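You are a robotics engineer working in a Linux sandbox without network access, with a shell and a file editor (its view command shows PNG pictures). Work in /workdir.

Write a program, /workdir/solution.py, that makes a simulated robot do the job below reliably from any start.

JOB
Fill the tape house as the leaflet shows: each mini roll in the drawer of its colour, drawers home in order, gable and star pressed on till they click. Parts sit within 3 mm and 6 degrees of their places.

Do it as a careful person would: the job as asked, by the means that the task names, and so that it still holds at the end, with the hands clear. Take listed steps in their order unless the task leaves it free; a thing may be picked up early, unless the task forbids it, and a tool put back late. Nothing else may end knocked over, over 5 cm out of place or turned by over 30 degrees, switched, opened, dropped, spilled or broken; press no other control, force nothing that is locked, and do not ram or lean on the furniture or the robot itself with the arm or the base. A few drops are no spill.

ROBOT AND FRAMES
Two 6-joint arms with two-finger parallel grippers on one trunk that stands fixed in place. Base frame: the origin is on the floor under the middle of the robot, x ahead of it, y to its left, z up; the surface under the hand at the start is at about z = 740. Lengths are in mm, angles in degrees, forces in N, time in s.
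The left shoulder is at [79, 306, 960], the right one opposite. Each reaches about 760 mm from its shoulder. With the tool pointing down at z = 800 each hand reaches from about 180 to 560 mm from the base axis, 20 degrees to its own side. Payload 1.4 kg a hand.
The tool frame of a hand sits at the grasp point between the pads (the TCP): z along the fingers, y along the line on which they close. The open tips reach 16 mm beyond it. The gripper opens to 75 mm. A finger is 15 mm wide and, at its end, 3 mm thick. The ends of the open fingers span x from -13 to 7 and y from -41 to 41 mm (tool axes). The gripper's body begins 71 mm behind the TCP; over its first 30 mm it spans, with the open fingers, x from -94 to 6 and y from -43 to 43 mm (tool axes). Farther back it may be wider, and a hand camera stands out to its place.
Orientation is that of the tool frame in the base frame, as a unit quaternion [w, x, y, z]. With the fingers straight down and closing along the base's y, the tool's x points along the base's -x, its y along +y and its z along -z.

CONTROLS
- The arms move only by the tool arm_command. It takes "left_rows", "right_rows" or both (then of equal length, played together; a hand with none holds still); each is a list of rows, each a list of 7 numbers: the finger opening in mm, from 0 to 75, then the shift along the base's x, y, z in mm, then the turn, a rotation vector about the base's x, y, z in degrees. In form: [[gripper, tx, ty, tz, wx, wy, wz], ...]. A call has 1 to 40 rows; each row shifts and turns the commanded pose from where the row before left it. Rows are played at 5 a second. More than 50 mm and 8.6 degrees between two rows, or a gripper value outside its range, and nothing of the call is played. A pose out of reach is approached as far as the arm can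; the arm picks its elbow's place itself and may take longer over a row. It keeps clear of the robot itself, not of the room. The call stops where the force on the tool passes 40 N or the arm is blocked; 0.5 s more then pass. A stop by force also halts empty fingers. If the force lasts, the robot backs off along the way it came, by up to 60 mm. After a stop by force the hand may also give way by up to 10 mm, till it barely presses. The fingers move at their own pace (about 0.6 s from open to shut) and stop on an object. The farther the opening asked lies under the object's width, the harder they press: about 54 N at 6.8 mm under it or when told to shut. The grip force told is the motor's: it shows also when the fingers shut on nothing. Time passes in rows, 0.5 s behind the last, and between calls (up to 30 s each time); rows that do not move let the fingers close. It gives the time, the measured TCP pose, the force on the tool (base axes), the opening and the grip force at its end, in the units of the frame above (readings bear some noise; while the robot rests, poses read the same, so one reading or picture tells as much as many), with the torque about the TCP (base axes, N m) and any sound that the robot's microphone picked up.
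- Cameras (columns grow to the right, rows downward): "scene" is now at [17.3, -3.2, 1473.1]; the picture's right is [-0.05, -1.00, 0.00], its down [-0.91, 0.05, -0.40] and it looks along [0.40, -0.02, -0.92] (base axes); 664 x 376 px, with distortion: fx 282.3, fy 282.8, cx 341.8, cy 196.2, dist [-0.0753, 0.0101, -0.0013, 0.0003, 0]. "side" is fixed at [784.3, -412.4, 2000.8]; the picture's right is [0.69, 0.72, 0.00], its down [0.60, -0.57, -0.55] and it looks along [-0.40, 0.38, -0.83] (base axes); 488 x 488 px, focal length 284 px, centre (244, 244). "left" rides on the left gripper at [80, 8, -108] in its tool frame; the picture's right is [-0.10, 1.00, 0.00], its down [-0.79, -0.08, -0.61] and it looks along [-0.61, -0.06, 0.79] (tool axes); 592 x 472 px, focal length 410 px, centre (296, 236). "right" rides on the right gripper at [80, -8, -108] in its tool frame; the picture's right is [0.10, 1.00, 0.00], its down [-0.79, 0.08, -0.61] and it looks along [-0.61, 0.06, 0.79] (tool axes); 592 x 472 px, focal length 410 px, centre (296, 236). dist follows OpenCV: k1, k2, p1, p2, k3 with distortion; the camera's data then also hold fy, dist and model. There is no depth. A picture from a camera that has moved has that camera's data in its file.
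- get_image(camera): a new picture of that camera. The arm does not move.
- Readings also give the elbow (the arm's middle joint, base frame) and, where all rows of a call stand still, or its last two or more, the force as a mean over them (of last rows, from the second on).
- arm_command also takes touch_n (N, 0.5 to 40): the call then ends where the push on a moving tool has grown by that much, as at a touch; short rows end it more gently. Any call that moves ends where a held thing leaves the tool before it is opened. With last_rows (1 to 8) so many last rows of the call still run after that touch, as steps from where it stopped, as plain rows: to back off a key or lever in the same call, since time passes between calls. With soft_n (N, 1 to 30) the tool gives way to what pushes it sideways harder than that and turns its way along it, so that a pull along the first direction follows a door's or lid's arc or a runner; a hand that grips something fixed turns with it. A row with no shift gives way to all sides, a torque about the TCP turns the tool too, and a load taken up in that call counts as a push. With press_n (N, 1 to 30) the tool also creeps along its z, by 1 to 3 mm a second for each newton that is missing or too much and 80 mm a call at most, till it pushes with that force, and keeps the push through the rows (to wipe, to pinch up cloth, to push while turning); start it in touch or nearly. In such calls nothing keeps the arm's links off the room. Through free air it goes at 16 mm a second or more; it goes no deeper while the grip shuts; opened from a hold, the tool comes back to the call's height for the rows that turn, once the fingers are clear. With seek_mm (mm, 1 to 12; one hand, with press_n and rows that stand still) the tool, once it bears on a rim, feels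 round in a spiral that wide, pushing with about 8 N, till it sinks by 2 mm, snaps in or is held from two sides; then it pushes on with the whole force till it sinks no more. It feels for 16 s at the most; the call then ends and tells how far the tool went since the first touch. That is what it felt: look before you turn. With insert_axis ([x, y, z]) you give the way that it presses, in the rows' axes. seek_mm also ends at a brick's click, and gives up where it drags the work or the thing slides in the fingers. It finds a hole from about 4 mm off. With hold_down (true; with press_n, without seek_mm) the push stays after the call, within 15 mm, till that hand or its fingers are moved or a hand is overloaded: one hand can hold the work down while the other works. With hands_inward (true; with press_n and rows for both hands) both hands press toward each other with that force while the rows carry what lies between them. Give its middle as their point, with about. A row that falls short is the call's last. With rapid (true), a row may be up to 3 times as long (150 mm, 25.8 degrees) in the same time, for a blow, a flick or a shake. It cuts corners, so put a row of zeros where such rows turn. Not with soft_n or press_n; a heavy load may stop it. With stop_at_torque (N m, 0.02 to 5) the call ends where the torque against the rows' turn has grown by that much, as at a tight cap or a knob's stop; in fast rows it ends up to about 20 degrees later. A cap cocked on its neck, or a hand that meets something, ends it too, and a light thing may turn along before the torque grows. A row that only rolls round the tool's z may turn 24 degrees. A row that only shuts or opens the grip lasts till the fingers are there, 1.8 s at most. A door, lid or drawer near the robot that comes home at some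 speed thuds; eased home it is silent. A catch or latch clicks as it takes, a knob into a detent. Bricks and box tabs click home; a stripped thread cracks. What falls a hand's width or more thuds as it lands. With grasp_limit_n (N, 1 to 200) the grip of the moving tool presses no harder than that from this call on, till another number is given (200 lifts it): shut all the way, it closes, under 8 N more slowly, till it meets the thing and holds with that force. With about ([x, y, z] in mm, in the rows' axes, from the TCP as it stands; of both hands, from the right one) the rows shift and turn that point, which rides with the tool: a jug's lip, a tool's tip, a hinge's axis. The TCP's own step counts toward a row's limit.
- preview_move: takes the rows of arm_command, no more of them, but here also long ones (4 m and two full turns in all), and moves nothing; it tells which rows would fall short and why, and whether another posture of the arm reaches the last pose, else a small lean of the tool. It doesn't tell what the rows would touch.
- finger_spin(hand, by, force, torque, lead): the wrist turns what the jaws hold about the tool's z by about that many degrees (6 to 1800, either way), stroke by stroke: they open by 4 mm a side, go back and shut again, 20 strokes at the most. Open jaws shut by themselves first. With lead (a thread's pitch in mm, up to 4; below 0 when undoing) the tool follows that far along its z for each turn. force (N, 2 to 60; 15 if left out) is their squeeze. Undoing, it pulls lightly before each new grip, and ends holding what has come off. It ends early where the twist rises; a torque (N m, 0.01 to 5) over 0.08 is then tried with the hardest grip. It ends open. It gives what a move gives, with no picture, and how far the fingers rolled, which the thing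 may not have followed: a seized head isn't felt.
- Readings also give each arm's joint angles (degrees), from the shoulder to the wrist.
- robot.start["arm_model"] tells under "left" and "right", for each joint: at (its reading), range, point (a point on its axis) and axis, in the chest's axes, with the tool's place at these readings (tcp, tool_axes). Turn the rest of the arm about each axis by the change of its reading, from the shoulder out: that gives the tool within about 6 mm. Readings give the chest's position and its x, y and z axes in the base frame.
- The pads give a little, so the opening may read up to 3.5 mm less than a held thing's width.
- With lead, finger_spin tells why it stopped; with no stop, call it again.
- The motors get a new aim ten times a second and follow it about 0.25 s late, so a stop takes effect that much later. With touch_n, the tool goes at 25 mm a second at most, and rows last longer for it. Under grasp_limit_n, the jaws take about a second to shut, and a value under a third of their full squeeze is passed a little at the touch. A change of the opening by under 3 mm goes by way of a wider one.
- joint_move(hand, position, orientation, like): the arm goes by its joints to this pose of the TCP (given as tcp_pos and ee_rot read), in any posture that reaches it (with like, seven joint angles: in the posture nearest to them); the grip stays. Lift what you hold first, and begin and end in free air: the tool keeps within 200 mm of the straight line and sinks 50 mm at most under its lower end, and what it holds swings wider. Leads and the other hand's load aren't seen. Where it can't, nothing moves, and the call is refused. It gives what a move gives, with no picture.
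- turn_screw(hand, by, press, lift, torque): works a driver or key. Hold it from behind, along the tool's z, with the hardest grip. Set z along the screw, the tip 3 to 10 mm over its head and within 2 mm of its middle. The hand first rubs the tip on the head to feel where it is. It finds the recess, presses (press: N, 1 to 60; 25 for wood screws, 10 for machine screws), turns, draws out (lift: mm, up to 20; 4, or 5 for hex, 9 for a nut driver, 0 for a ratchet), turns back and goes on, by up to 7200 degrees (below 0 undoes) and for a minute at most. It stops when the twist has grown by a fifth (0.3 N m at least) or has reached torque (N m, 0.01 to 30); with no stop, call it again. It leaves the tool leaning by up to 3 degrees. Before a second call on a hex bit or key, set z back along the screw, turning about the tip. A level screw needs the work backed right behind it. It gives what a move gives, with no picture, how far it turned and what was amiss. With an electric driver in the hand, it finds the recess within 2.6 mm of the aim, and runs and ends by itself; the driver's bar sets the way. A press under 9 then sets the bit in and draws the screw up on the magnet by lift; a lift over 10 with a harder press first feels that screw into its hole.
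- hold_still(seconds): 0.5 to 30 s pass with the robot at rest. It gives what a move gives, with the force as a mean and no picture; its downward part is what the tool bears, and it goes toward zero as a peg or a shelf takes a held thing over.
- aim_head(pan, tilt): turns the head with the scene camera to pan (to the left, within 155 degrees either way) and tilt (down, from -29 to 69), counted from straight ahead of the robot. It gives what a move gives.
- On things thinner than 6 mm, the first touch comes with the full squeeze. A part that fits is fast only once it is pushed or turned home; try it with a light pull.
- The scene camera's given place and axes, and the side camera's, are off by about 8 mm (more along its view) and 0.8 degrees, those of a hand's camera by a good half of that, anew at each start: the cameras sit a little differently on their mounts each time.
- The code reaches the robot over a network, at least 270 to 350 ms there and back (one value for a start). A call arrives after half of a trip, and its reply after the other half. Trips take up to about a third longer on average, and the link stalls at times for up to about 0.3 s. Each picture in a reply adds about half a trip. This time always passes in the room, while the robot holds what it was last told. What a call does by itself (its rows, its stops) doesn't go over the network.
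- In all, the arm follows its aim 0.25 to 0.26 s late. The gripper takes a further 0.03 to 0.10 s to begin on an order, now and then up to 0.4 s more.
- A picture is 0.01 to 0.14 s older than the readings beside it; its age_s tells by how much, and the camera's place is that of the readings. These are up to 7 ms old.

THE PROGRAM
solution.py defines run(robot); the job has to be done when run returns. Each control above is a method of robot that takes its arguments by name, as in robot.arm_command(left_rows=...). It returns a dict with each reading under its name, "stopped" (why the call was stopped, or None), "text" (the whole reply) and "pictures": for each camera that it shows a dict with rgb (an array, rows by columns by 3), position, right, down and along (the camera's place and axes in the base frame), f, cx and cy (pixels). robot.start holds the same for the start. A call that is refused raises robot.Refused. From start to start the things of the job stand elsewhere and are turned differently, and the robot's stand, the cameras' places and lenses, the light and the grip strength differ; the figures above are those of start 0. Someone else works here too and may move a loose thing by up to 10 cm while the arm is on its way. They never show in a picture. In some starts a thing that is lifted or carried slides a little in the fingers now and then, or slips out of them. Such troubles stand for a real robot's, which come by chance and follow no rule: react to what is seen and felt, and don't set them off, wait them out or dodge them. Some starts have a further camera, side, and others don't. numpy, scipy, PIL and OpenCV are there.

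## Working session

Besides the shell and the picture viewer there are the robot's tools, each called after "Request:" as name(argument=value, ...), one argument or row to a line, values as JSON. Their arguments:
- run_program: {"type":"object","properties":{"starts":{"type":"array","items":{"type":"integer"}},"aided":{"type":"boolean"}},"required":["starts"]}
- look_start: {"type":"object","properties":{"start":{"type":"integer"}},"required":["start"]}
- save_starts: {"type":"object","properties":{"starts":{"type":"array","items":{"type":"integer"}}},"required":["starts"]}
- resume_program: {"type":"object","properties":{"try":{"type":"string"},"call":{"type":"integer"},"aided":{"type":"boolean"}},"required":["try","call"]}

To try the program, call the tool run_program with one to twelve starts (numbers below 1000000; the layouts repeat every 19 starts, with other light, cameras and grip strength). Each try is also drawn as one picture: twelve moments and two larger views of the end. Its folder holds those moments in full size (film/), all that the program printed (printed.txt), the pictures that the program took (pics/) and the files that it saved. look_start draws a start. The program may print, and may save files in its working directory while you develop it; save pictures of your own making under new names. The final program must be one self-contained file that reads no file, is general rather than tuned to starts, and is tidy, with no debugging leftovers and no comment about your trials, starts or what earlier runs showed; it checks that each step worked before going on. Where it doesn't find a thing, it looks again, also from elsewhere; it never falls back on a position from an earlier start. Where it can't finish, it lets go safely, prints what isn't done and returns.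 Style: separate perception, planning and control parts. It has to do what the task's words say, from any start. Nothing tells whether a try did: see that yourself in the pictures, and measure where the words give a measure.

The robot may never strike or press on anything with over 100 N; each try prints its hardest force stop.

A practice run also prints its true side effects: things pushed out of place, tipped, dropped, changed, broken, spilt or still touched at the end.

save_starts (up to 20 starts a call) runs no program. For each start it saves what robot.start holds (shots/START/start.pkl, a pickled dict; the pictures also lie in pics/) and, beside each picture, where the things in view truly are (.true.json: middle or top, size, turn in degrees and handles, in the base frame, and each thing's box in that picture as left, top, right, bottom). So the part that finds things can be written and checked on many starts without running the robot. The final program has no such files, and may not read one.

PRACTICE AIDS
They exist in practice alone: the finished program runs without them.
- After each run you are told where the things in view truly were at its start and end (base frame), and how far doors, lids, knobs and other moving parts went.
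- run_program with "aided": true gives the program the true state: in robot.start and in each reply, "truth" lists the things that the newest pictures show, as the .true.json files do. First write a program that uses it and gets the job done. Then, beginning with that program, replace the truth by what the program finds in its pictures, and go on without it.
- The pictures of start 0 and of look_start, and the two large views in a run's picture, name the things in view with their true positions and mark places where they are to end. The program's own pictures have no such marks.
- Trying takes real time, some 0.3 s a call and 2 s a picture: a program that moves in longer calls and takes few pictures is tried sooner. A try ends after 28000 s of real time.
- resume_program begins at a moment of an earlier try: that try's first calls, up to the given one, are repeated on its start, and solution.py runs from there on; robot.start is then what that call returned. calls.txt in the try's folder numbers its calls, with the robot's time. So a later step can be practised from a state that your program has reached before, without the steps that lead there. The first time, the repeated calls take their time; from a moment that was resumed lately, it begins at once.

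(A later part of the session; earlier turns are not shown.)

```bash
cd /workdir
cat > dev/a9.py <<'EOF'
exec(open('dev/a4.py').read().split("\nif __name__")[0])
_,_,DIM=pickle.load(open('dev/ba2.pkl','rb'));SH={n:MK[n](DIM[n]) for n in MK};M2={n:(lambda d,n=n:SH[n]) for n in MK}
class K(dict): pass
out=[]
for runs in(['runs/003_start2','runs/005_start2'],['runs/004_start3','runs/005_start3'],['runs/005_start10'],['runs/004_start0'],['runs/004_start1'],['runs/004_start4'],['runs/004_start6'],['runs/004_start7']):
    P,C,O=gather(runs)
    C,T,Hc=ba(P,C,O,MK,{n:dict(DIM[n]) for n in MK},(3,2.5,2,1.5),dsig=.001)
    prev={}
    for r in runs:
        last={}
        for k,d,a in pickle.load(open(r+'/log.pkl','rb')):
            if k=='look': continue
            for h in('left','right'):
                q=np.delete(d[h+'_joint angles'],2)
                if h in last and abs(q-last[h]).max()>1: prev[(r,h,tuple(q))]=q-last[h]
                last[h]=q
    out.append([dict(hand=p.hand,q=p.q,told=p.told,tool=p.tool,C=c,H=h,dq=prev.get((p.run,p.hand,tuple(p.q)),np.zeros(6)),F=p.st[p.hand+'_ft_force'],M=p.st[p.hand+'_wrist_torque']) for p,c,h in zip(P,C,Hc)])
pickle.dump(out,open('dev/cams.pkl','wb'))
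EOF
python3 dev/a9.py >/dev/null; cat > dev/a10.py <<'EOF'
exec(open('dev/lib0.py').read())
from scipy.optimize import least_squares
MIR=np.diag([1.,-1,1,1]);MOUNT=pose((79.7,7.8,-107.9),Rotation.from_rotvec([-28.44,-31.38,91.77],degrees=True).as_matrix())
def chain(q):
    F=[shift(60,300,960)@turn('z',-q[0])];F.append(F[-1]@shift(20)@turn('y',q[1]));F.append(F[-1]@shift(z=264)@turn('y',q[2]))
    F.append(F[-1]@shift(-60,0,245)@turn('y',q[3]));F.append(F[-1]@shift(z=74)@turn('x',90-q[4]));F.append(F[-1]@turn('z',-q[5]));F.append(F[-1]@shift(44,0,166.3))
    return F
def grav(q):
    F=chain(q);M=[(1.47,carry(F[1],(0,0,130))),(.98,carry(F[2],(-50,0,125))),(.47,carry(F[3],(-35,0,55))),(.4,carry(F[4],(0,0,10))),(.55,carry(F[5],(0,0,75)))]
    ax=[None,F[1][:3,1],F[2][:3,1],F[3][:3,1],-F[4][:3,0],-F[5][:3,2]]
    return np.array([0]+[sum(np.cross(c-F[j][:3,3],[0,0,-9.81e-3*m])@ax[j] for m,c in M[j-1:]) for j in range(1,6)])
D=pickle.load(open('dev/cams.pkl','rb'))
def run(use):
  tot=[]
  for S in D:
    for h in('left','right'):
        L=[d for d in S if d['hand']==h]
        if len(L)<14: continue
        X=[]
        for d in L:
            C,H,told=d['C'],d['H'],d['told']
            if h=='right': m=np.diag([-1.,1,1,1]);C=MIR@C@m;told=MIR@told@m;s=np.diag([-1,1,1,1,-1,-1]);H=s@H@s
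            cov=np.linalg.inv(H+1e-4*np.eye(6))*.6**2+np.diag([.3,.3,.3,.05,.05,.05])**2
            X.append((d,C,np.linalg.inv(np.linalg.cholesky(cov)),grav(d['q']),inverse(chain(d['q'])[-1]@MOUNT)@told))
        def errs(v):
            o=[]
            for d,C,W,g,fix in X:
                q=d['q']+v[:6]+v[12:18]*g+v[18:24]*np.sign(d['dq'])+v[24:30]*np.tanh(g/.05)+v[36:42]*(d['q']-[0,30,80,60,90,0])/57.3
                o.append(to_step(inverse(from_step(v[30:36])@chain(q)[-1]@MOUNT@fix@from_step(v[6:12]))@C))
            return np.array(o)
        sig=np.r_[[3]*6,5,5,5,.6,.6,.6,[1 if 'g' in use else 1e-4]*6,[1 if 'b' in use else 1e-4]*6,[1 if 's' in use else 1e-4]*6,np.array([3,3,3,.3,.3,.3])*(1 if 'B' in use else 1e-4),[1 if 'k' in use else 1e-4]*6]
        act=np.where(sig>1e-3)[0]
        def full(x): v=np.zeros(42);v[act]=x;return v
        r=least_squares(lambda x:np.r_[np.concatenate([a[2]@e for a,e in zip(X,errs(full(x)))]),x/sig[act]],np.zeros(len(act)),loss='soft_l1',max_nfev=12)
        v=full(r.x);e=errs(v);np.set_printoptions(precision=2)
        print(use,h[0],len(L),'cost %.0f'%r.cost,'med',np.median(abs(e),0),'off',v[:6].round(1),*[(k,v[a:a+6]) for k,a in(('g',12),('b',18),('s',24),('B',30),('k',36)) if k in use and use!='gbsBk'])
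for u in('','g','gb','gs','gB','gk'): run(u)
EOF
python3 dev/a10.py | sed 's/array//g; s/  */ /g'
```

```text
 r 21 cost 408 med [1.24 0.66 1.33 0.1 0.11 0.1 ] off [-0.8 1.5 -0.4 1.5 -1. 1.5]
 l 25 cost 469 med [2.06 0.96 0.82 0.18 0.12 0.1 ] off [ 0.1 1.3 -0.8 2.2 1.4 -1.1]
 r 27 cost 442 med [1.93 1.9 0.68 0.16 0.17 0.4 ] off [ 0.6 -0.9 1.6 -2.2 0.7 -0.5]
 l 19 cost 237 med [0.66 0.89 0.55 0.14 0.17 0.15] off [ 0.3 0.1 0.9 -0.3 1.5 2.4]
 r 18 cost 552 med [3.46 1.7 1.83 0.14 0.14 0.12] off [-0.7 2.4 -3.2 4.5 0.5 -0.7]
g r 21 cost 387 med [1.19 1.39 1.23 0.15 0.11 0.08] off [-0.9 2.5 -1.9 2.9 -1. -0.1] ('g', ([ 0. , -0.1 , -0.02, 0.1 , -1.39, 0. ]))
g l 25 cost 419 med [1.95 0.88 0.45 0.15 0.15 0.12] off [ 0.1 1.9 -1.6 2.7 1.3 -0.4] ('g', ([-0. , -0.06, -0.04, 1.12, 0.56, 0. ]))
g r 27 cost 408 med [2.17 1.5 0.62 0.15 0.16 0.25] off [ 0.6 -2.2 0.1 -2.2 0.7 -0.4] ('g', ([-0. , 0.1 , 0.33, 0.07, 0.06, 0. ]))
g l 19 cost 216 med [0.53 0.54 0.61 0.07 0.13 0.2 ] off [ 0.3 0.4 -1. -0.2 1.5 2.4] ('g', ([-0. , -0.04, 0.32, -0.02, -0.26, 0. ]))
g r 18 cost 762 med [2.14 2.79 3.49 0.31 0.24 0.2 ] off [-0.2 0.5 0.1 2. 0.6 0. ] ('g', ([ 0. , 0.07, -0.07, 0.56, -0.1 , 0. ]))
gb r 21 cost 563 med [3.59 1.72 1.53 0.13 0.13 0.28] off [-1. -0.2 0. 2.3 -0.9 0.6] ('g', ([ 0. , 0.03, -0.11, 0.74, -0.08, -0. ])) ('b', ([ 0.02, -0.13, -0.1 , -0.11, 0.04, 0.18]))
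gb l 25 cost 425 med [1.84 1.43 0.65 0.21 0.13 0.12] off [ 0. 2.1 -0.5 2.9 1.3 -0.5] ('g', ([-0. , -0.04, -0.4 , 1.7 , -0.14, 0. ])) ('b', ([-0.22, -0.01, 0.07, 0.06, -0.28, -0.08]))
gb r 27 cost 415 med [1.75 1.55 0.91 0.19 0.14 0.31] off [ 0.6 -1.8 -0. -2.3 0.7 -0.3] ('g', ([ 0. , 0.07, 0.33, -0.05, -0.13, -0. ])) ('b', ([-0.12, 0.02, 0.06, 0.11, -0.03, -0.08]))
gb l 19 cost 287 med [1.16 0.71 0.93 0.08 0.14 0.19] off [ 0.2 -0.8 -0.4 0.5 1.5 1.4] ('g', ([-0. , 0.04, 0.13, 0.77, 0.54, 0. ])) ('b', ([-0.09, -0.04, -0.04, -0.03, -0.05, -0.1 ]))
gb r 18 cost 519 med [3.04 2.06 2.67 0.1 0.18 0.14] off [-0.8 3. -0.7 3.2 0.4 1.2] ('g', ([ 0. , -0.09, -0.27, 0.26, -0.55, -0. ])) ('b', ([-0.25, 0.07, 0.12, -0.01, 0.07, -0.24]))
gs r 21 cost 365 med [1.45 1.1 0.85 0.16 0.12 0.08] off [-0.8 2.8 -4.5 2.6 -1. 1.6] ('g', ([ 0. , -0.14, 0.78, -0.81, -4.39, -0. ])) ('s', ([-0. , 0.51, -1.29, 0.09, 0.38, 0. ]))
gs l 25 cost 379 med [2.29 0.77 0.53 0.08 0.15 0.08] off [ 0.2 1.6 -5.7 2.4 1.4 -1. ] ('g', ([ 0. , -0.07, 0.9 , 0.14, -0.04, 0. ])) ('s', ([ 0. , 0.22, -0.4 , 0.48, 0.11, 0. ]))
gs r 27 cost 408 med [2.02 1.45 0.66 0.17 0.15 0.25] off [ 0.6 -1.9 0.2 -2.3 0.7 -0.4] ('g', ([ 0. , 0.1 , 0.31, -0.02, 0.43, -0. ])) ('s', ([-0. , -0.18, 0.02, -0.01, -0.08, 0. ]))
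gs l 19 cost 362 med [1.38 1.12 1.66 0.1 0.2 0.15] off [ 0.3 -0.5 -0.2 0.3 1.5 1.3] ('g', ([-0. , 0.03, 0.15, 0.82, 0.18, -0. ])) ('s', ([ 0. , -0.47, -0.17, 0.29, 0.23, 0. ]))
gs r 18 cost 810 med [2.39 4.41 4.03 0.42 0.17 0.26] off [-0.2 0.2 0.1 1.1 0.5 -0. ] ('g', ([ 0. , 0.06, 0.01, 0.25, -0.01, 0. ])) ('s', ([-0. , 0.22, 0.06, 0.68, -0.25, 0. ]))
gB r 21 cost 213 med [1.17 0.66 0.4 0.12 0.09 0.1 ] off [-1.4 -1.4 -0. 2.4 -0.8 0.8] ('g', ([ 0. , 0.03, 0.17, 0.66, 0.07, -0. ])) ('B', ([ 0.63, 0.37, 0.75, -0.21, 0.2 , -1.22]))
gB l 25 cost 378 med [0.58 0.61 0.69 0.12 0.11 0.33] off [-0.4 -0.7 0. 3. 1.7 -0.4] ('g', ([ 0. , 0.08, -0.05, 1.07, -0.05, -0. ])) ('B', ([ 0.36, 0.38, 0.69, 0.11, 0.25, -0.93]))
gB r 27 cost 247 med [0.97 0.42 0.57 0.15 0.15 0.06] off [-0.9 -0.1 -0.3 -2.7 0.4 -1. ] ('g', ([-0. , 0.04, 0.25, 0.47, -0.04, 0. ])) ('B', ([ 0.41, 0.05, -0.33, 0.04, -0.76, -0.94]))
gB l 19 cost 448 med [1.74 1.11 3.94 0.1 0.17 0.12] off [-0.4 -0.3 -0.1 0.3 1.4 1.1] ('g', ([-0. , 0.01, 0.11, 0.59, 0.17, 0. ])) ('B', ([ 0.16, 0.05, 0.17, 0.08, -0.24, -0.34]))
gB r 18 cost 184 med [1.02 0.66 0.68 0.09 0.1 0.11] off [-4.8 0.2 0.2 3. 0.4 1.9] ('g', ([ 0. , 0.04, 0.12, 0.37, 0.89, -0. ])) ('B', ([ 2.53, 1.88, -1.09, -0.16, -0.81, -4.7 ]))
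gk r 21 cost 507 med [3.23 1.75 1.13 0.13 0.08 0.13] off [-0.8 -0. -0. 3. -1.1 0.5] ('g', ([ 0. , 0.06, -0.31, 1.17, -0.1 , -0. ])) ('k', ([-0.47, 0.09, 0.39, 0.2 , 0.23, 0.12]))
gk l 25 cost 336 med [1.25 1.14 0.31 0.1 0.1 0.16] off [ 0.5 0.6 -1.3 2.6 1.4 -0.5] ('g', ([-0. , 0.13, -0.17, 1.69, 0.46, 0. ])) ('k', ([-0.79, -0.91, 0.48, 0.8 , -1.1 , -0.2 ]))
gk r 27 cost 390 med [1.52 1.2 0.43 0.11 0.19 0.27] off [ 0.5 -1.7 -0.3 -2. 0.8 -0.2] ('g', ([-0. , 0.05, 0.42, -0.56, -0.03, -0. ])) ('k', ([ 0.32, 0.11, -0.28, -0.5 , -0.04, 0.11]))
gk l 19 cost 590 med [3.1 1.43 3.32 0.34 0.19 0.24] off [-0. -0.4 0. 0.5 0.9 1.1] ('g', ([-0. , -0.1 , 0.23, 0.22, 0.05, -0. ])) ('k', ([-0.21, 0.45, -0.31, -0.04, -0.12, -0.01]))
gk r 18 cost 777 med [1.73 5.58 4.38 0.5 0.35 0.27] off [ 0.1 0.2 0. 1.3 0.3 -0.1] ('g', ([-0. , 0.12, 0.02, 0.4 , -0.07, -0. ])) ('k', ([-0.6 , -0.28, 0.15, 0.11, 0.16, -0.26]))
```

```bash
cd /workdir && python3 - <<'EOF'
s=open('dev/a10.py').read()
a=s.index("        r=least_squares");b=s.index("for u in(")
s=s[:a]+'''        x=np.zeros(len(act));f=lambda x:np.array([a[2]@e for a,e in zip(X,errs(full(x)))])
        for it in range(12):
            r=f(x)
            if it in(0,2,5): J=np.stack([(f(x+1e-3*e)-r)/1e-3 for e in np.eye(len(x))],2)
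            w=1/(1+(r**2).sum(1)/(12 if it>2 else 1e3));x=x-np.linalg.solve(np.einsum('n,nia,nib->ab',w,J,J)+np.diag(1/sig[act]**2),np.einsum('n,nia,ni->a',w,J,r)+x/sig[act]**2)
        v=full(x);e=errs(v);np.set_printoptions(precision=2);c=(12*np.log1p((r**2).sum(1)/12)).sum()+((x/sig[act])**2).sum();tot.append(c)
        if use in SHOW: print(use,h[0],len(L),'cost %.0f'%c,'med',np.median(abs(e),0),'off',v[:6].round(1),*[(k,v[a:a+6]) for k,a in(('g',12),('b',18),('s',24),('B',30),('k',36)) if k in use])
  print(use,np.round(tot),sum(tot))
SHOW=sys.argv[1].split(',')
for u in sys.argv[2].split(','): run(u)
'''
open('dev/a10.py','w').write(s)
EOF
python3 dev/a10.py g,gb ,g,gb,gs,gB,gk,gbB,gbk | sed 's/array//g; s/  */ /g'
```

```text
 [587. 708. 706. 392. 635.] 3028.476390451678
g r 21 cost 550 med [1.06 0.89 0.95 0.12 0.1 0.06] off [-0.9 2.5 -4.8 2.2 -1. 1.7] ('g', ([ 0. , -0.1 , 0.73, -0.51, -1.4 , 0. ]))
g l 25 cost 631 med [2.1 0.96 0.71 0.07 0.17 0.08] off [ 0.1 1.5 -6.9 2.7 1.3 -1.1] ('g', ([ 0. , -0.04, 1.15, -0.22, 0.31, 0. ]))
g r 27 cost 671 med [1.99 1.32 0.86 0.14 0.13 0.27] off [ 0.7 -2.2 0. -2.4 0.8 -0.5] ('g', ([ 0. , 0.1 , 0.4 , -0.19, -0.45, 0. ]))
g l 19 cost 368 med [0.53 0.43 0.58 0.07 0.15 0.17] off [ 0.3 0.3 -1.3 0. 1.6 2.3] ('g', ([ 0. , -0.03, 0.35, -0.05, -0.16, 0. ]))
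g r 18 cost 594 med [2.25 1.18 2.01 0.18 0.13 0.18] off [-0.9 2.5 -6.8 3.7 0.8 -0.9] ('g', ([ 0. , -0.05, 0.95, 0.16, -0.17, 0. ]))
g [550. 631. 671. 368. 594.] 2814.4053471245606
gb r 21 cost 497 med [1.01 0.74 0.73 0.07 0.06 0.06] off [-0.9 2.3 -5. 2.2 -0.9 1.6] ('g', ([ 0. , -0.06, 0.72, -0.62, -0.88, 0. ])) ('b', ([-0.17, -0.05, 0. , -0.09, 0.05, -0.12]))
gb l 25 cost 555 med [1.2 1.18 0.55 0.11 0.1 0.07] off [ 0.2 1.9 -5.8 2.7 1.4 -1.1] ('g', ([ 0. , -0.04, 0.83, 0.19, 0.79, 0. ])) ('b', ([-0.19, 0.02, 0.09, 0.07, -0.11, -0.07]))
gb r 27 cost 662 med [1.95 1.26 0.81 0.13 0.16 0.28] off [ 0.7 -2. 0.4 -2.4 0.8 -0.5] ('g', ([ 0. , 0.09, 0.32, -0.18, -0.15, 0. ])) ('b', ([-0.07, -0.01, -0.04, -0.01, -0.01, -0.04]))
gb l 19 cost 319 med [0.53 0.43 0.34 0.07 0.17 0.15] off [ 0.3 0.5 -1.6 0.1 1.6 2.3] ('g', ([ 0. , -0.04, 0.37, -0.02, -0.1 , 0. ])) ('b', ([-0.14, 0.01, -0.04, -0.01, -0.02, -0.1 ]))
gb r 18 cost 547 med [1.75 1.07 1.26 0.1 0.13 0.19] off [-0.9 2.7 -8.9 3.6 0.7 -1. ] ('g', ([ 0. , -0.05, 1.37, -0.27, 0.05, 0. ])) ('b', ([-0.23, -0.01, -0.05, -0.06, -0.04, -0.17]))
gb [497. 555. 662. 319. 547.] 2579.3364147246284
gs [550. 630. 670. 368. 591.] 2809.8811394100517
gB [227. 293. 356. 236. 279.] 1390.353724651472
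gk [481. 562. 636. 358. 561.] 2597.49868287419
gbB [146. 180. 299. 138. 219.] 981.4553814890555
gbk [443. 510. 603. 300. 534.] 2389.4558890157978
```

```bash
cd /workdir && sed -i 's/np.array(\[3,3,3,.3,.3,.3\])/np.array([8,8,8,1,1,1])/' dev/a10.py; python3 dev/a10.py gbB bB,gbB,gbBk,gbBs | sed 's/array//g; s/  */ /g'
```

```text
bB [129. 242. 300. 102. 206.] 978.6037826545921
gbB r 21 cost 102 med [0.21 0.33 0.24 0.04 0.04 0.02] off [-1.3 -0.3 -0.4 2.7 -1.1 2.3] ('g', ([0. , 0.06, 0.12, 0.35, 0.38, 0. ])) ('b', ([-0.13, -0.06, -0.02, -0.03, -0.08, -0.06])) ('B', ([17.42, 3.21, -4.79, -0.09, -0.75, -1.21]))
gbB l 25 cost 146 med [0.24 0.33 0.18 0.03 0.05 0.04] off [-0.6 0.2 -0.9 2.4 1.2 -0.7] ('g', ([0. , 0.05, 0.2 , 0.46, 1.62, 0. ])) ('b', ([-0.14, -0.03, 0.04, 0. , -0.05, -0.02])) ('B', ([14.76, 1.8 , -3.14, 0.06, -0.67, -1.1 ]))
gbB r 27 cost 267 med [0.81 0.45 0.24 0.07 0.1 0.06] off [-0.6 0.3 0.4 -2.2 0.2 -0.8] ('g', ([0. , 0.05, 0.03, 0.21, 0.54, 0. ])) ('b', ([-0.12, -0.03, -0.01, -0.01, -0.04, -0.03])) ('B', ([10.68, 0.13, -3.64, -0.03, -1.27, -0.79]))
gbB l 19 cost 78 med [0.22 0.3 0.16 0.06 0.04 0.03] off [-1. 1. -1.4 0.4 0.8 2.5] ('g', ([0. , 0.03, 0.32, 0.09, 0.85, 0. ])) ('b', ([-0.15, -0.03, -0.01, -0.01, -0.05, -0.03])) ('B', ([17.74, 1.05, -2.25, -0.12, -1.36, -1.31]))
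gbB r 18 cost 151 med [0.43 0.22 0.17 0.05 0.09 0.03] off [-1.4 -0.1 -1.4 3.7 0.2 0.1] ('g', ([0. , 0.06, 0.29, 0.36, 0.54, 0. ])) ('b', ([-0.15, -0.07, -0.05, -0.05, -0.1 , -0.09])) ('B', ([20.93, 2.68, -7.42, 0.04, -0.8 , -1.49]))
gbB [102. 146. 267. 78. 151.] 744.4051090486071
gbBk [ 96. 142. 260. 70. 133.] 700.979388347723
gbBs [100. 144. 264. 78. 151.] 736.697206417443
```

```bash
cd /workdir && sed -i 's/np.array(\[8,8,8,1,1,1\])\*(1 if .B. in use else 1e-4)/np.r_[[12 if "B" in use else 1e-4]*3,[1 if "R" in use else 1e-4]*2,1e-4]/; s/inverse(from_step(v\[30:36\])@chain/inverse(shift(60,300,920)@from_step(v[30:36])@shift(-60,-300,-920)@chain/' dev/a10.py; sed -i "s/'off',v\[:6\].round(1)/'off',v[:6].round(1),'mount',v[6:12].round(1)/" dev/a10.py; python3 dev/a10.py gbB,gbBR gbB,gbBR,gbR | sed 's/array//g; s/  */ /g'
```

```text
gbB r 21 cost 179 med [0.17 0.32 0.26 0.07 0.04 0.11] off [-0.1 -1.1 -0.7 2.8 -1. 2.4] mount [ 3.2 0.7 -8.1 -0.2 0.1 -0.1] ('g', ([ 0. , 0.07, 0.15, 0.34, -0.51, 0. ])) ('b', ([-0.11, -0.06, -0.02, -0.05, -0.02, -0.06])) ('B', ([11.22, 3.25, -5.35, 0. , 0. , 0. ]))
gbB l 25 cost 290 med [0.43 0.69 0.23 0.1 0.06 0.08] off [ 0.5 -0.1 -1.4 2.5 1.4 -0.8] mount [-1.9 3. -2.4 -0.4 0.3 0.3] ('g', ([0. , 0.02, 0.27, 0.54, 0.82, 0. ])) ('b', ([-0.14, -0. , 0.04, 0. , -0.08, -0.03])) ('B', ([ 9.27, -1.13, -1.67, 0. , 0. , 0. ]))
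gbB r 27 cost 549 med [0.7 0.67 0.3 0.12 0.11 0.19] off [ 0.1 -0.9 -1.2 -2.2 0.7 -1. ] mount [ 0. 1.9 -0.9 -0.7 -0. 0. ] ('g', ([ 0. , 0.02, 0.45, -0.18, 0.44, 0. ])) ('b', ([-0.08, 0.01, -0.04, -0.03, 0.07, -0.06])) ('B', ([-5.22, -2.54, -2.62, 0. , 0. , 0. ]))
gbB l 19 cost 310 med [0.52 0.42 0.29 0.08 0.14 0.18] off [ 0.4 0.2 -0.6 0.3 1.5 2.5] mount [ 0.3 2. -9.6 -0.5 0.1 -0.1] ('g', ([ 0. , -0.03, 0.18, 0.05, -0.12, 0. ])) ('b', ([-0.13, -0.01, -0.05, -0.03, -0.01, -0.09])) ('B', ([ 1.64, 0.46, -2.42, 0. , 0. , 0. ]))
gbB r 18 cost 275 med [0.47 0.58 0.21 0.11 0.07 0.16] off [ 0.2 -0.4 -1. 3.8 0.5 0.1] mount [-7. 0.7 1.3 -0.2 -0.1 0.3] ('g', ([0. , 0.02, 0.22, 0.43, 0.67, 0. ])) ('b', ([-0.11, -0.09, -0.08, -0.09, -0.01, -0.07])) ('B', ([15.16, 0.02, -6.23, 0. , 0. , 0. ]))
gbB [179. 290. 549. 310. 275.] 1603.8456794316744
gbBR r 21 cost 96 med [0.21 0.31 0.25 0.04 0.04 0.02] off [-0.1 -0.3 -0.4 2.7 -1.1 2.2] mount [ 2.8 0.6 -7.9 -0.2 0.2 -0.2] ('g', ([0. , 0.06, 0.11, 0.36, 0.41, 0. ])) ('b', ([-0.13, -0.06, -0.02, -0.03, -0.08, -0.06])) ('B', ([11.72, 3.49, -4.62, -0.1 , -0.77, 0. ]))
gbBR l 25 cost 142 med [0.24 0.33 0.17 0.03 0.04 0.04] off [ 0.5 0.2 -0.9 2.4 1.2 -0.7] mount [-1.6 3.7 -2.6 -0.2 0.2 0.3] ('g', ([0. , 0.05, 0.2 , 0.46, 1.64, 0. ])) ('b', ([-0.14, -0.03, 0.04, 0. , -0.05, -0.02])) ('B', ([ 9.74, -0.31, -2.21, 0.05, -0.68, 0. ]))
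gbBR r 27 cost 265 med [0.81 0.44 0.24 0.07 0.1 0.06] off [ 0.2 0.3 0.4 -2.2 0.2 -0.8] mount [ 0.1 1.5 -0.2 -0.6 -0. 0.1] ('g', ([0. , 0.05, 0.03, 0.21, 0.54, 0. ])) ('b', ([-0.12, -0.03, -0. , -0.01, -0.04, -0.03])) ('B', ([-5.5 , -0.1 , -2.76, -0.04, -1.27, 0. ]))
gbBR l 19 cost 71 med [0.21 0.29 0.16 0.06 0.04 0.03] off [ 0.3 0.9 -1.4 0.4 0.8 2.5] mount [ 0.3 1.3 -8.4 -0.5 0.1 -0.1] ('g', ([0. , 0.03, 0.32, 0.09, 0.86, 0. ])) ('b', ([-0.15, -0.03, -0.01, -0.01, -0.05, -0.03])) ('B', ([ 2.87, 1.82, -1.71, -0.14, -1.37, 0. ]))
gbBR r 18 cost 143 med [0.43 0.21 0.17 0.05 0.09 0.03] off [ 0.1 -0.1 -1.4 3.8 0.2 0.1] mount [-7.1 1. 1.3 -0.1 -0.1 0.3] ('g', ([0. , 0.07, 0.29, 0.36, 0.53, 0. ])) ('b', ([-0.15, -0.07, -0.05, -0.05, -0.1 , -0.09])) ('B', ([15.83, 0.58, -6.58, 0.02, -0.82, 0. ]))
gbBR [ 96. 142. 265. 71. 143.] 716.7785408141763
gbR [490. 509. 476. 182. 538.] 2195.289153915797
```

```bash
cd /workdir; ls -la . dev dev/src runs
```

```text
.:
total 44
drwxr-xr-x  8 agent agent 4096 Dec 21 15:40 .
drwxr-xr-x 22 root  root  4096 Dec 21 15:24 ..
drwxr-xr-x  3 agent agent 4096 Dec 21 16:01 dev
drwxr-xr-x  2 agent agent 4096 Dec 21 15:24 pics
drwxr-xr-x 13 agent agent 4096 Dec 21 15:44 runs
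drwxr-xr-x 21 agent agent 4096 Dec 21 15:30 shots
-rw-r--r--  1 agent agent 6348 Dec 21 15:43 solution.py
drwxr-xr-x  3 agent agent 4096 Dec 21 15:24 start0
drwxr-xr-x  2 agent agent 4096 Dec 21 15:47 v

dev:
total 384
drwxr-xr-x 3 agent agent   4096 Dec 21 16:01 .
drwxr-xr-x 8 agent agent   4096 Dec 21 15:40 ..
-rw-r--r-- 1 agent agent   1348 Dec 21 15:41 a1.py
-rw-r--r-- 1 agent agent   3026 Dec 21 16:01 a10.py
-rw-r--r-- 1 agent agent   1398 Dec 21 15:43 a2.py
-rw-r--r-- 1 agent agent   2374 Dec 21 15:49 a3.py
-rw-r--r-- 1 agent agent   3926 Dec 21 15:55 a4.py
-rw-r--r-- 1 agent agent   2323 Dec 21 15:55 a5.py
-rw-r--r-- 1 agent agent   1048 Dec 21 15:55 a6.py
-rw-r--r-- 1 agent agent    554 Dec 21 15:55 a7.py
-rw-r--r-- 1 agent agent    805 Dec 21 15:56 a8.py
-rw-r--r-- 1 agent agent   1110 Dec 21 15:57 a9.py
-rw-r--r-- 1 agent agent  31130 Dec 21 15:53 ba1.pkl
-rw-r--r-- 1 agent agent  32536 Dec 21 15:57 ba2.pkl
-rw-r--r-- 1 agent agent 228504 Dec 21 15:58 cams.pkl
-rw-r--r-- 1 agent agent   1019 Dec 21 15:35 e1.py
-rw-r--r-- 1 agent agent    679 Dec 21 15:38 e2.py
-rw-r--r-- 1 agent agent   1053 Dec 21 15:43 e3.py
-rw-r--r-- 1 agent agent    547 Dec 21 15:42 grid.py
-rw-r--r-- 1 agent agent   1037 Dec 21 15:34 kin0.py
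-rw-r--r-- 1 agent agent   2093 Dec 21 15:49 lib0.py
-rw-r--r-- 1 agent agent    681 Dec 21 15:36 mont.py
-rw-r--r-- 1 agent agent   2728 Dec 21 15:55 shp0.py
drwxr-xr-x 2 agent agent   4096 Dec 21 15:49 src
-rw-r--r-- 1 agent agent   2515 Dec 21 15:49 trk0.py
-rw-r--r-- 1 agent agent   5295 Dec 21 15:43 x_base.py

dev/src:
total 20
drwxr-xr-x 2 agent agent 4096 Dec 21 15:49 .
drwxr-xr-x 3 agent agent 4096 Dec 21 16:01 ..
-rw-r--r-- 1 agent agent  242 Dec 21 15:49 00_head.py
-rw-r--r-- 1 agent agent 6343 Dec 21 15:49 10_geometry.py

runs:
total 52
drwxr-xr-x 13 agent agent 4096 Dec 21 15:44 .
drwxr-xr-x  8 agent agent 4096 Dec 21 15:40 ..
drwxr-xr-x  3 agent agent 4096 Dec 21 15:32 002_start2
drwxr-xr-x  4 agent agent 4096 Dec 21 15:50 003_start2
drwxr-xr-x  4 agent agent 4096 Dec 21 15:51 004_start0
drwxr-xr-x  4 agent agent 4096 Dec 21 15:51 004_start1
drwxr-xr-x  4 agent agent 4096 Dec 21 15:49 004_start3
drwxr-xr-x  4 agent agent 4096 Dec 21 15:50 004_start4
drwxr-xr-x  4 agent agent 4096 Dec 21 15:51 004_start6
drwxr-xr-x  4 agent agent 4096 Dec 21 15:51 004_start7
drwxr-xr-x  4 agent agent 4096 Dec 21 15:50 005_start10
drwxr-xr-x  4 agent agent 4096 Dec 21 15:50 005_start2
drwxr-xr-x  4 agent agent 4096 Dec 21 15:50 005_start3
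```

```bash
cd /workdir/dev; cat src/00_head.py src/10_geometry.py
```

```text
"""Fill the tape house: rolls into drawers, drawers home in order, then the gable and the star."""

import itertools
import math

import cv2
import numpy as np
from scipy.spatial import ConvexHull
from scipy.spatial.transform import Rotation
# =============================================================================
# Geometry: poses are 4 x 4 matrices, lengths are in mm and angles in degrees
# =============================================================================

def pose(position=(0, 0, 0), rotation=None):
    matrix = np.eye(4)
    matrix[:3, 3] = position
    if rotation is not None:
        matrix[:3, :3] = rotation
    return matrix


def shift(x=0.0, y=0.0, z=0.0):
    return pose((x, y, z))


def turn(axis, angle):
    """A turn about the axis "x", "y" or "z"."""
    i, j = {"x": (1, 2), "y": (2, 0), "z": (0, 1)}[axis]
    matrix = np.eye(4)
    matrix[i, i] = matrix[j, j] = math.cos(math.radians(angle))
    matrix[j, i] = math.sin(math.radians(angle))
    matrix[i, j] = -matrix[j, i]
    return matrix


def upright(x, y, z, yaw):
    return shift(x, y, z) @ turn("z", yaw)


def yaw_of(matrix):
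    return math.degrees(math.atan2(matrix[1, 0] - matrix[0, 1], matrix[0, 0] + matrix[1, 1]))


def lean_of(matrix):
    return math.degrees(math.acos(min(1.0, max(-1.0, matrix[2, 2]))))


def wrap(angle, period=360.0):
    return (angle + period / 2) % period - period / 2


def inverse(matrix):
    return pose(-matrix[:3, :3].T @ matrix[:3, 3], matrix[:3, :3].T)


def carry(matrix, points):
    return np.asarray(points, float) @ matrix[:3, :3].T + matrix[:3, 3]


def from_step(step):
    """The pose of a shift (three numbers) and a rotation vector (three more)."""
    return pose(step[:3], cv2.Rodrigues(np.radians(np.asarray(step[3:], float)))[0])


def turn_vector(rotation):
    return Rotation.from_matrix(rotation).as_rotvec(degrees=True)


def to_step(matrix):
    return np.r_[matrix[:3, 3], turn_vector(matrix[:3, :3])]


def gap(a, b):
    """Level distance between the origins of two poses."""
    return float(np.hypot(*(a[:2, 3] - b[:2, 3])))


def box(x, y, z):
    return np.array(list(itertools.product(x, y, z)), float)


def prism(outline, axis, ends):
    """The corners of a convex outline drawn out along an axis (0, 1 or 2)."""
    return np.vstack([np.insert(np.array(outline, float), axis, end, axis=1) for end in ends])


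def circle(radius, count, centre=(0, 0)):
    angles = np.arange(count) * 2 * np.pi / count
    return np.c_[np.cos(angles), np.sin(angles)] * radius + centre


def faces_of(corners):
    """The planes (normal, offset) that bound a convex solid."""
    planes = ConvexHull(corners).equations
    return planes[np.unique(planes.round(3) + 0.0, axis=0, return_index=True)[1]]


class Solids:
    """A union of convex solids, each given by its corners."""

    def __init__(self, corners):
        self.corners = corners
        self.faces = [faces_of(c) for c in corners]
        most = max(len(f) for f in self.faces)
        self.planes = np.array([np.vstack([f] + [f[:1]] * (most - len(f))) for f in self.faces])

    def heights(self, points):
        flat = self.planes.reshape(-1, 4)
        return (flat[:, :3] @ points.T + flat[:, 3:]).reshape(*self.planes.shape[:2], len(points))

    def distance(self, points):
        """A lower bound of each point's distance; below zero inside."""
        return self.heights(points).max(axis=1).min(axis=0)

    def hides(self, points, eye, skin=0.15):
        """Whether the line of sight from each point to the eye passes through a solid."""
        start = self.heights(points) + skin
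        slope = self.heights(eye[None]) + skin - start
        slope[np.abs(slope) < 1e-9] = 1e-9
        crossing = -start / slope
        enter = np.where(slope < 0, crossing, 0.0).max(axis=1).clip(0.0)
        leave = np.where(slope > 0, crossing, 1.0).min(axis=1).clip(None, 1.0)
        return (enter < leave).any(axis=0)

    def creases(self, spacing):
        """Points on the true edges of the union, with the edges' directions."""
        points, directions = [], []
        around = circle(0.25, 24) @ turn("z", 4)[:2, :2]
        for corners, faces in zip(self.corners, self.faces):
            on = np.abs(corners @ faces[:, :3].T + faces[:, 3]) < 0.01
            for i, j in itertools.combinations(range(len(corners)), 2):
                shared = faces[on[i] & on[j], :3]
                if len(shared) != 2 or shared[0] @ shared[1] > 0.9:
                    continue
                spots, along = stroke(corners[i], corners[j], spacing)
                ring = around @ np.array([shared[0], np.cross(along[0], shared[0])])
                filled = self.distance((spots[:, None] + ring).reshape(-1, 3)) < 0
                filled = filled.reshape(len(spots), -1).mean(axis=1)
                keep = (np.abs(filled - 0.5) > 0.06) & (filled < 0.94)
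                points.append(spots[keep])
                directions.append(along[keep])
        points, directions = np.vstack(points), np.vstack(directions)
        single = np.unique(points.round(1), axis=0, return_index=True)[1]
        return points[single], directions[single]


def stroke(start, end, spacing):
    """Evenly spaced points on a straight line, with its direction."""
    start, span = np.array(start, float), np.subtract(end, start)
    length = np.linalg.norm(span)
    count = max(1, round(length / spacing))
    return start + np.outer((np.arange(count) + 0.5) / count, span), np.tile(span / length, (count, 1))


def outline_strokes(outline, axis, level, spacing):
    corners = prism(outline, axis, [level])
    return [stroke(a, b, spacing) for a, b in zip(corners, np.roll(corners, 1, axis=0))]


def ring_stroke(radius, centre, axis, level, count):
    return (prism(circle(radius, count, centre), axis, [level]),
            prism(circle(1, count)[:, ::-1] * (-1, 1), axis, [0]))


class Shape:
    """A rigid thing: solids that fill space, lines that show in pictures, and coloured patches."""

    def __init__(self, solids, spacing=None, round_solids=(), lines=(), patches=None):
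        self.solids = Solids(list(solids) + list(round_solids))
        lines = list(lines) + ([Solids(list(solids)).creases(spacing)] if spacing else [])
        self.points, self.directions = (np.vstack(part) for part in zip(*lines))
        self.patches = patches or {}
        self.corners = np.vstack(self.solids.corners)
        self.centre = (self.corners.min(axis=0) + self.corners.max(axis=0)) / 2
        self.radius = np.linalg.norm(self.corners - self.centre, axis=1).max()
```

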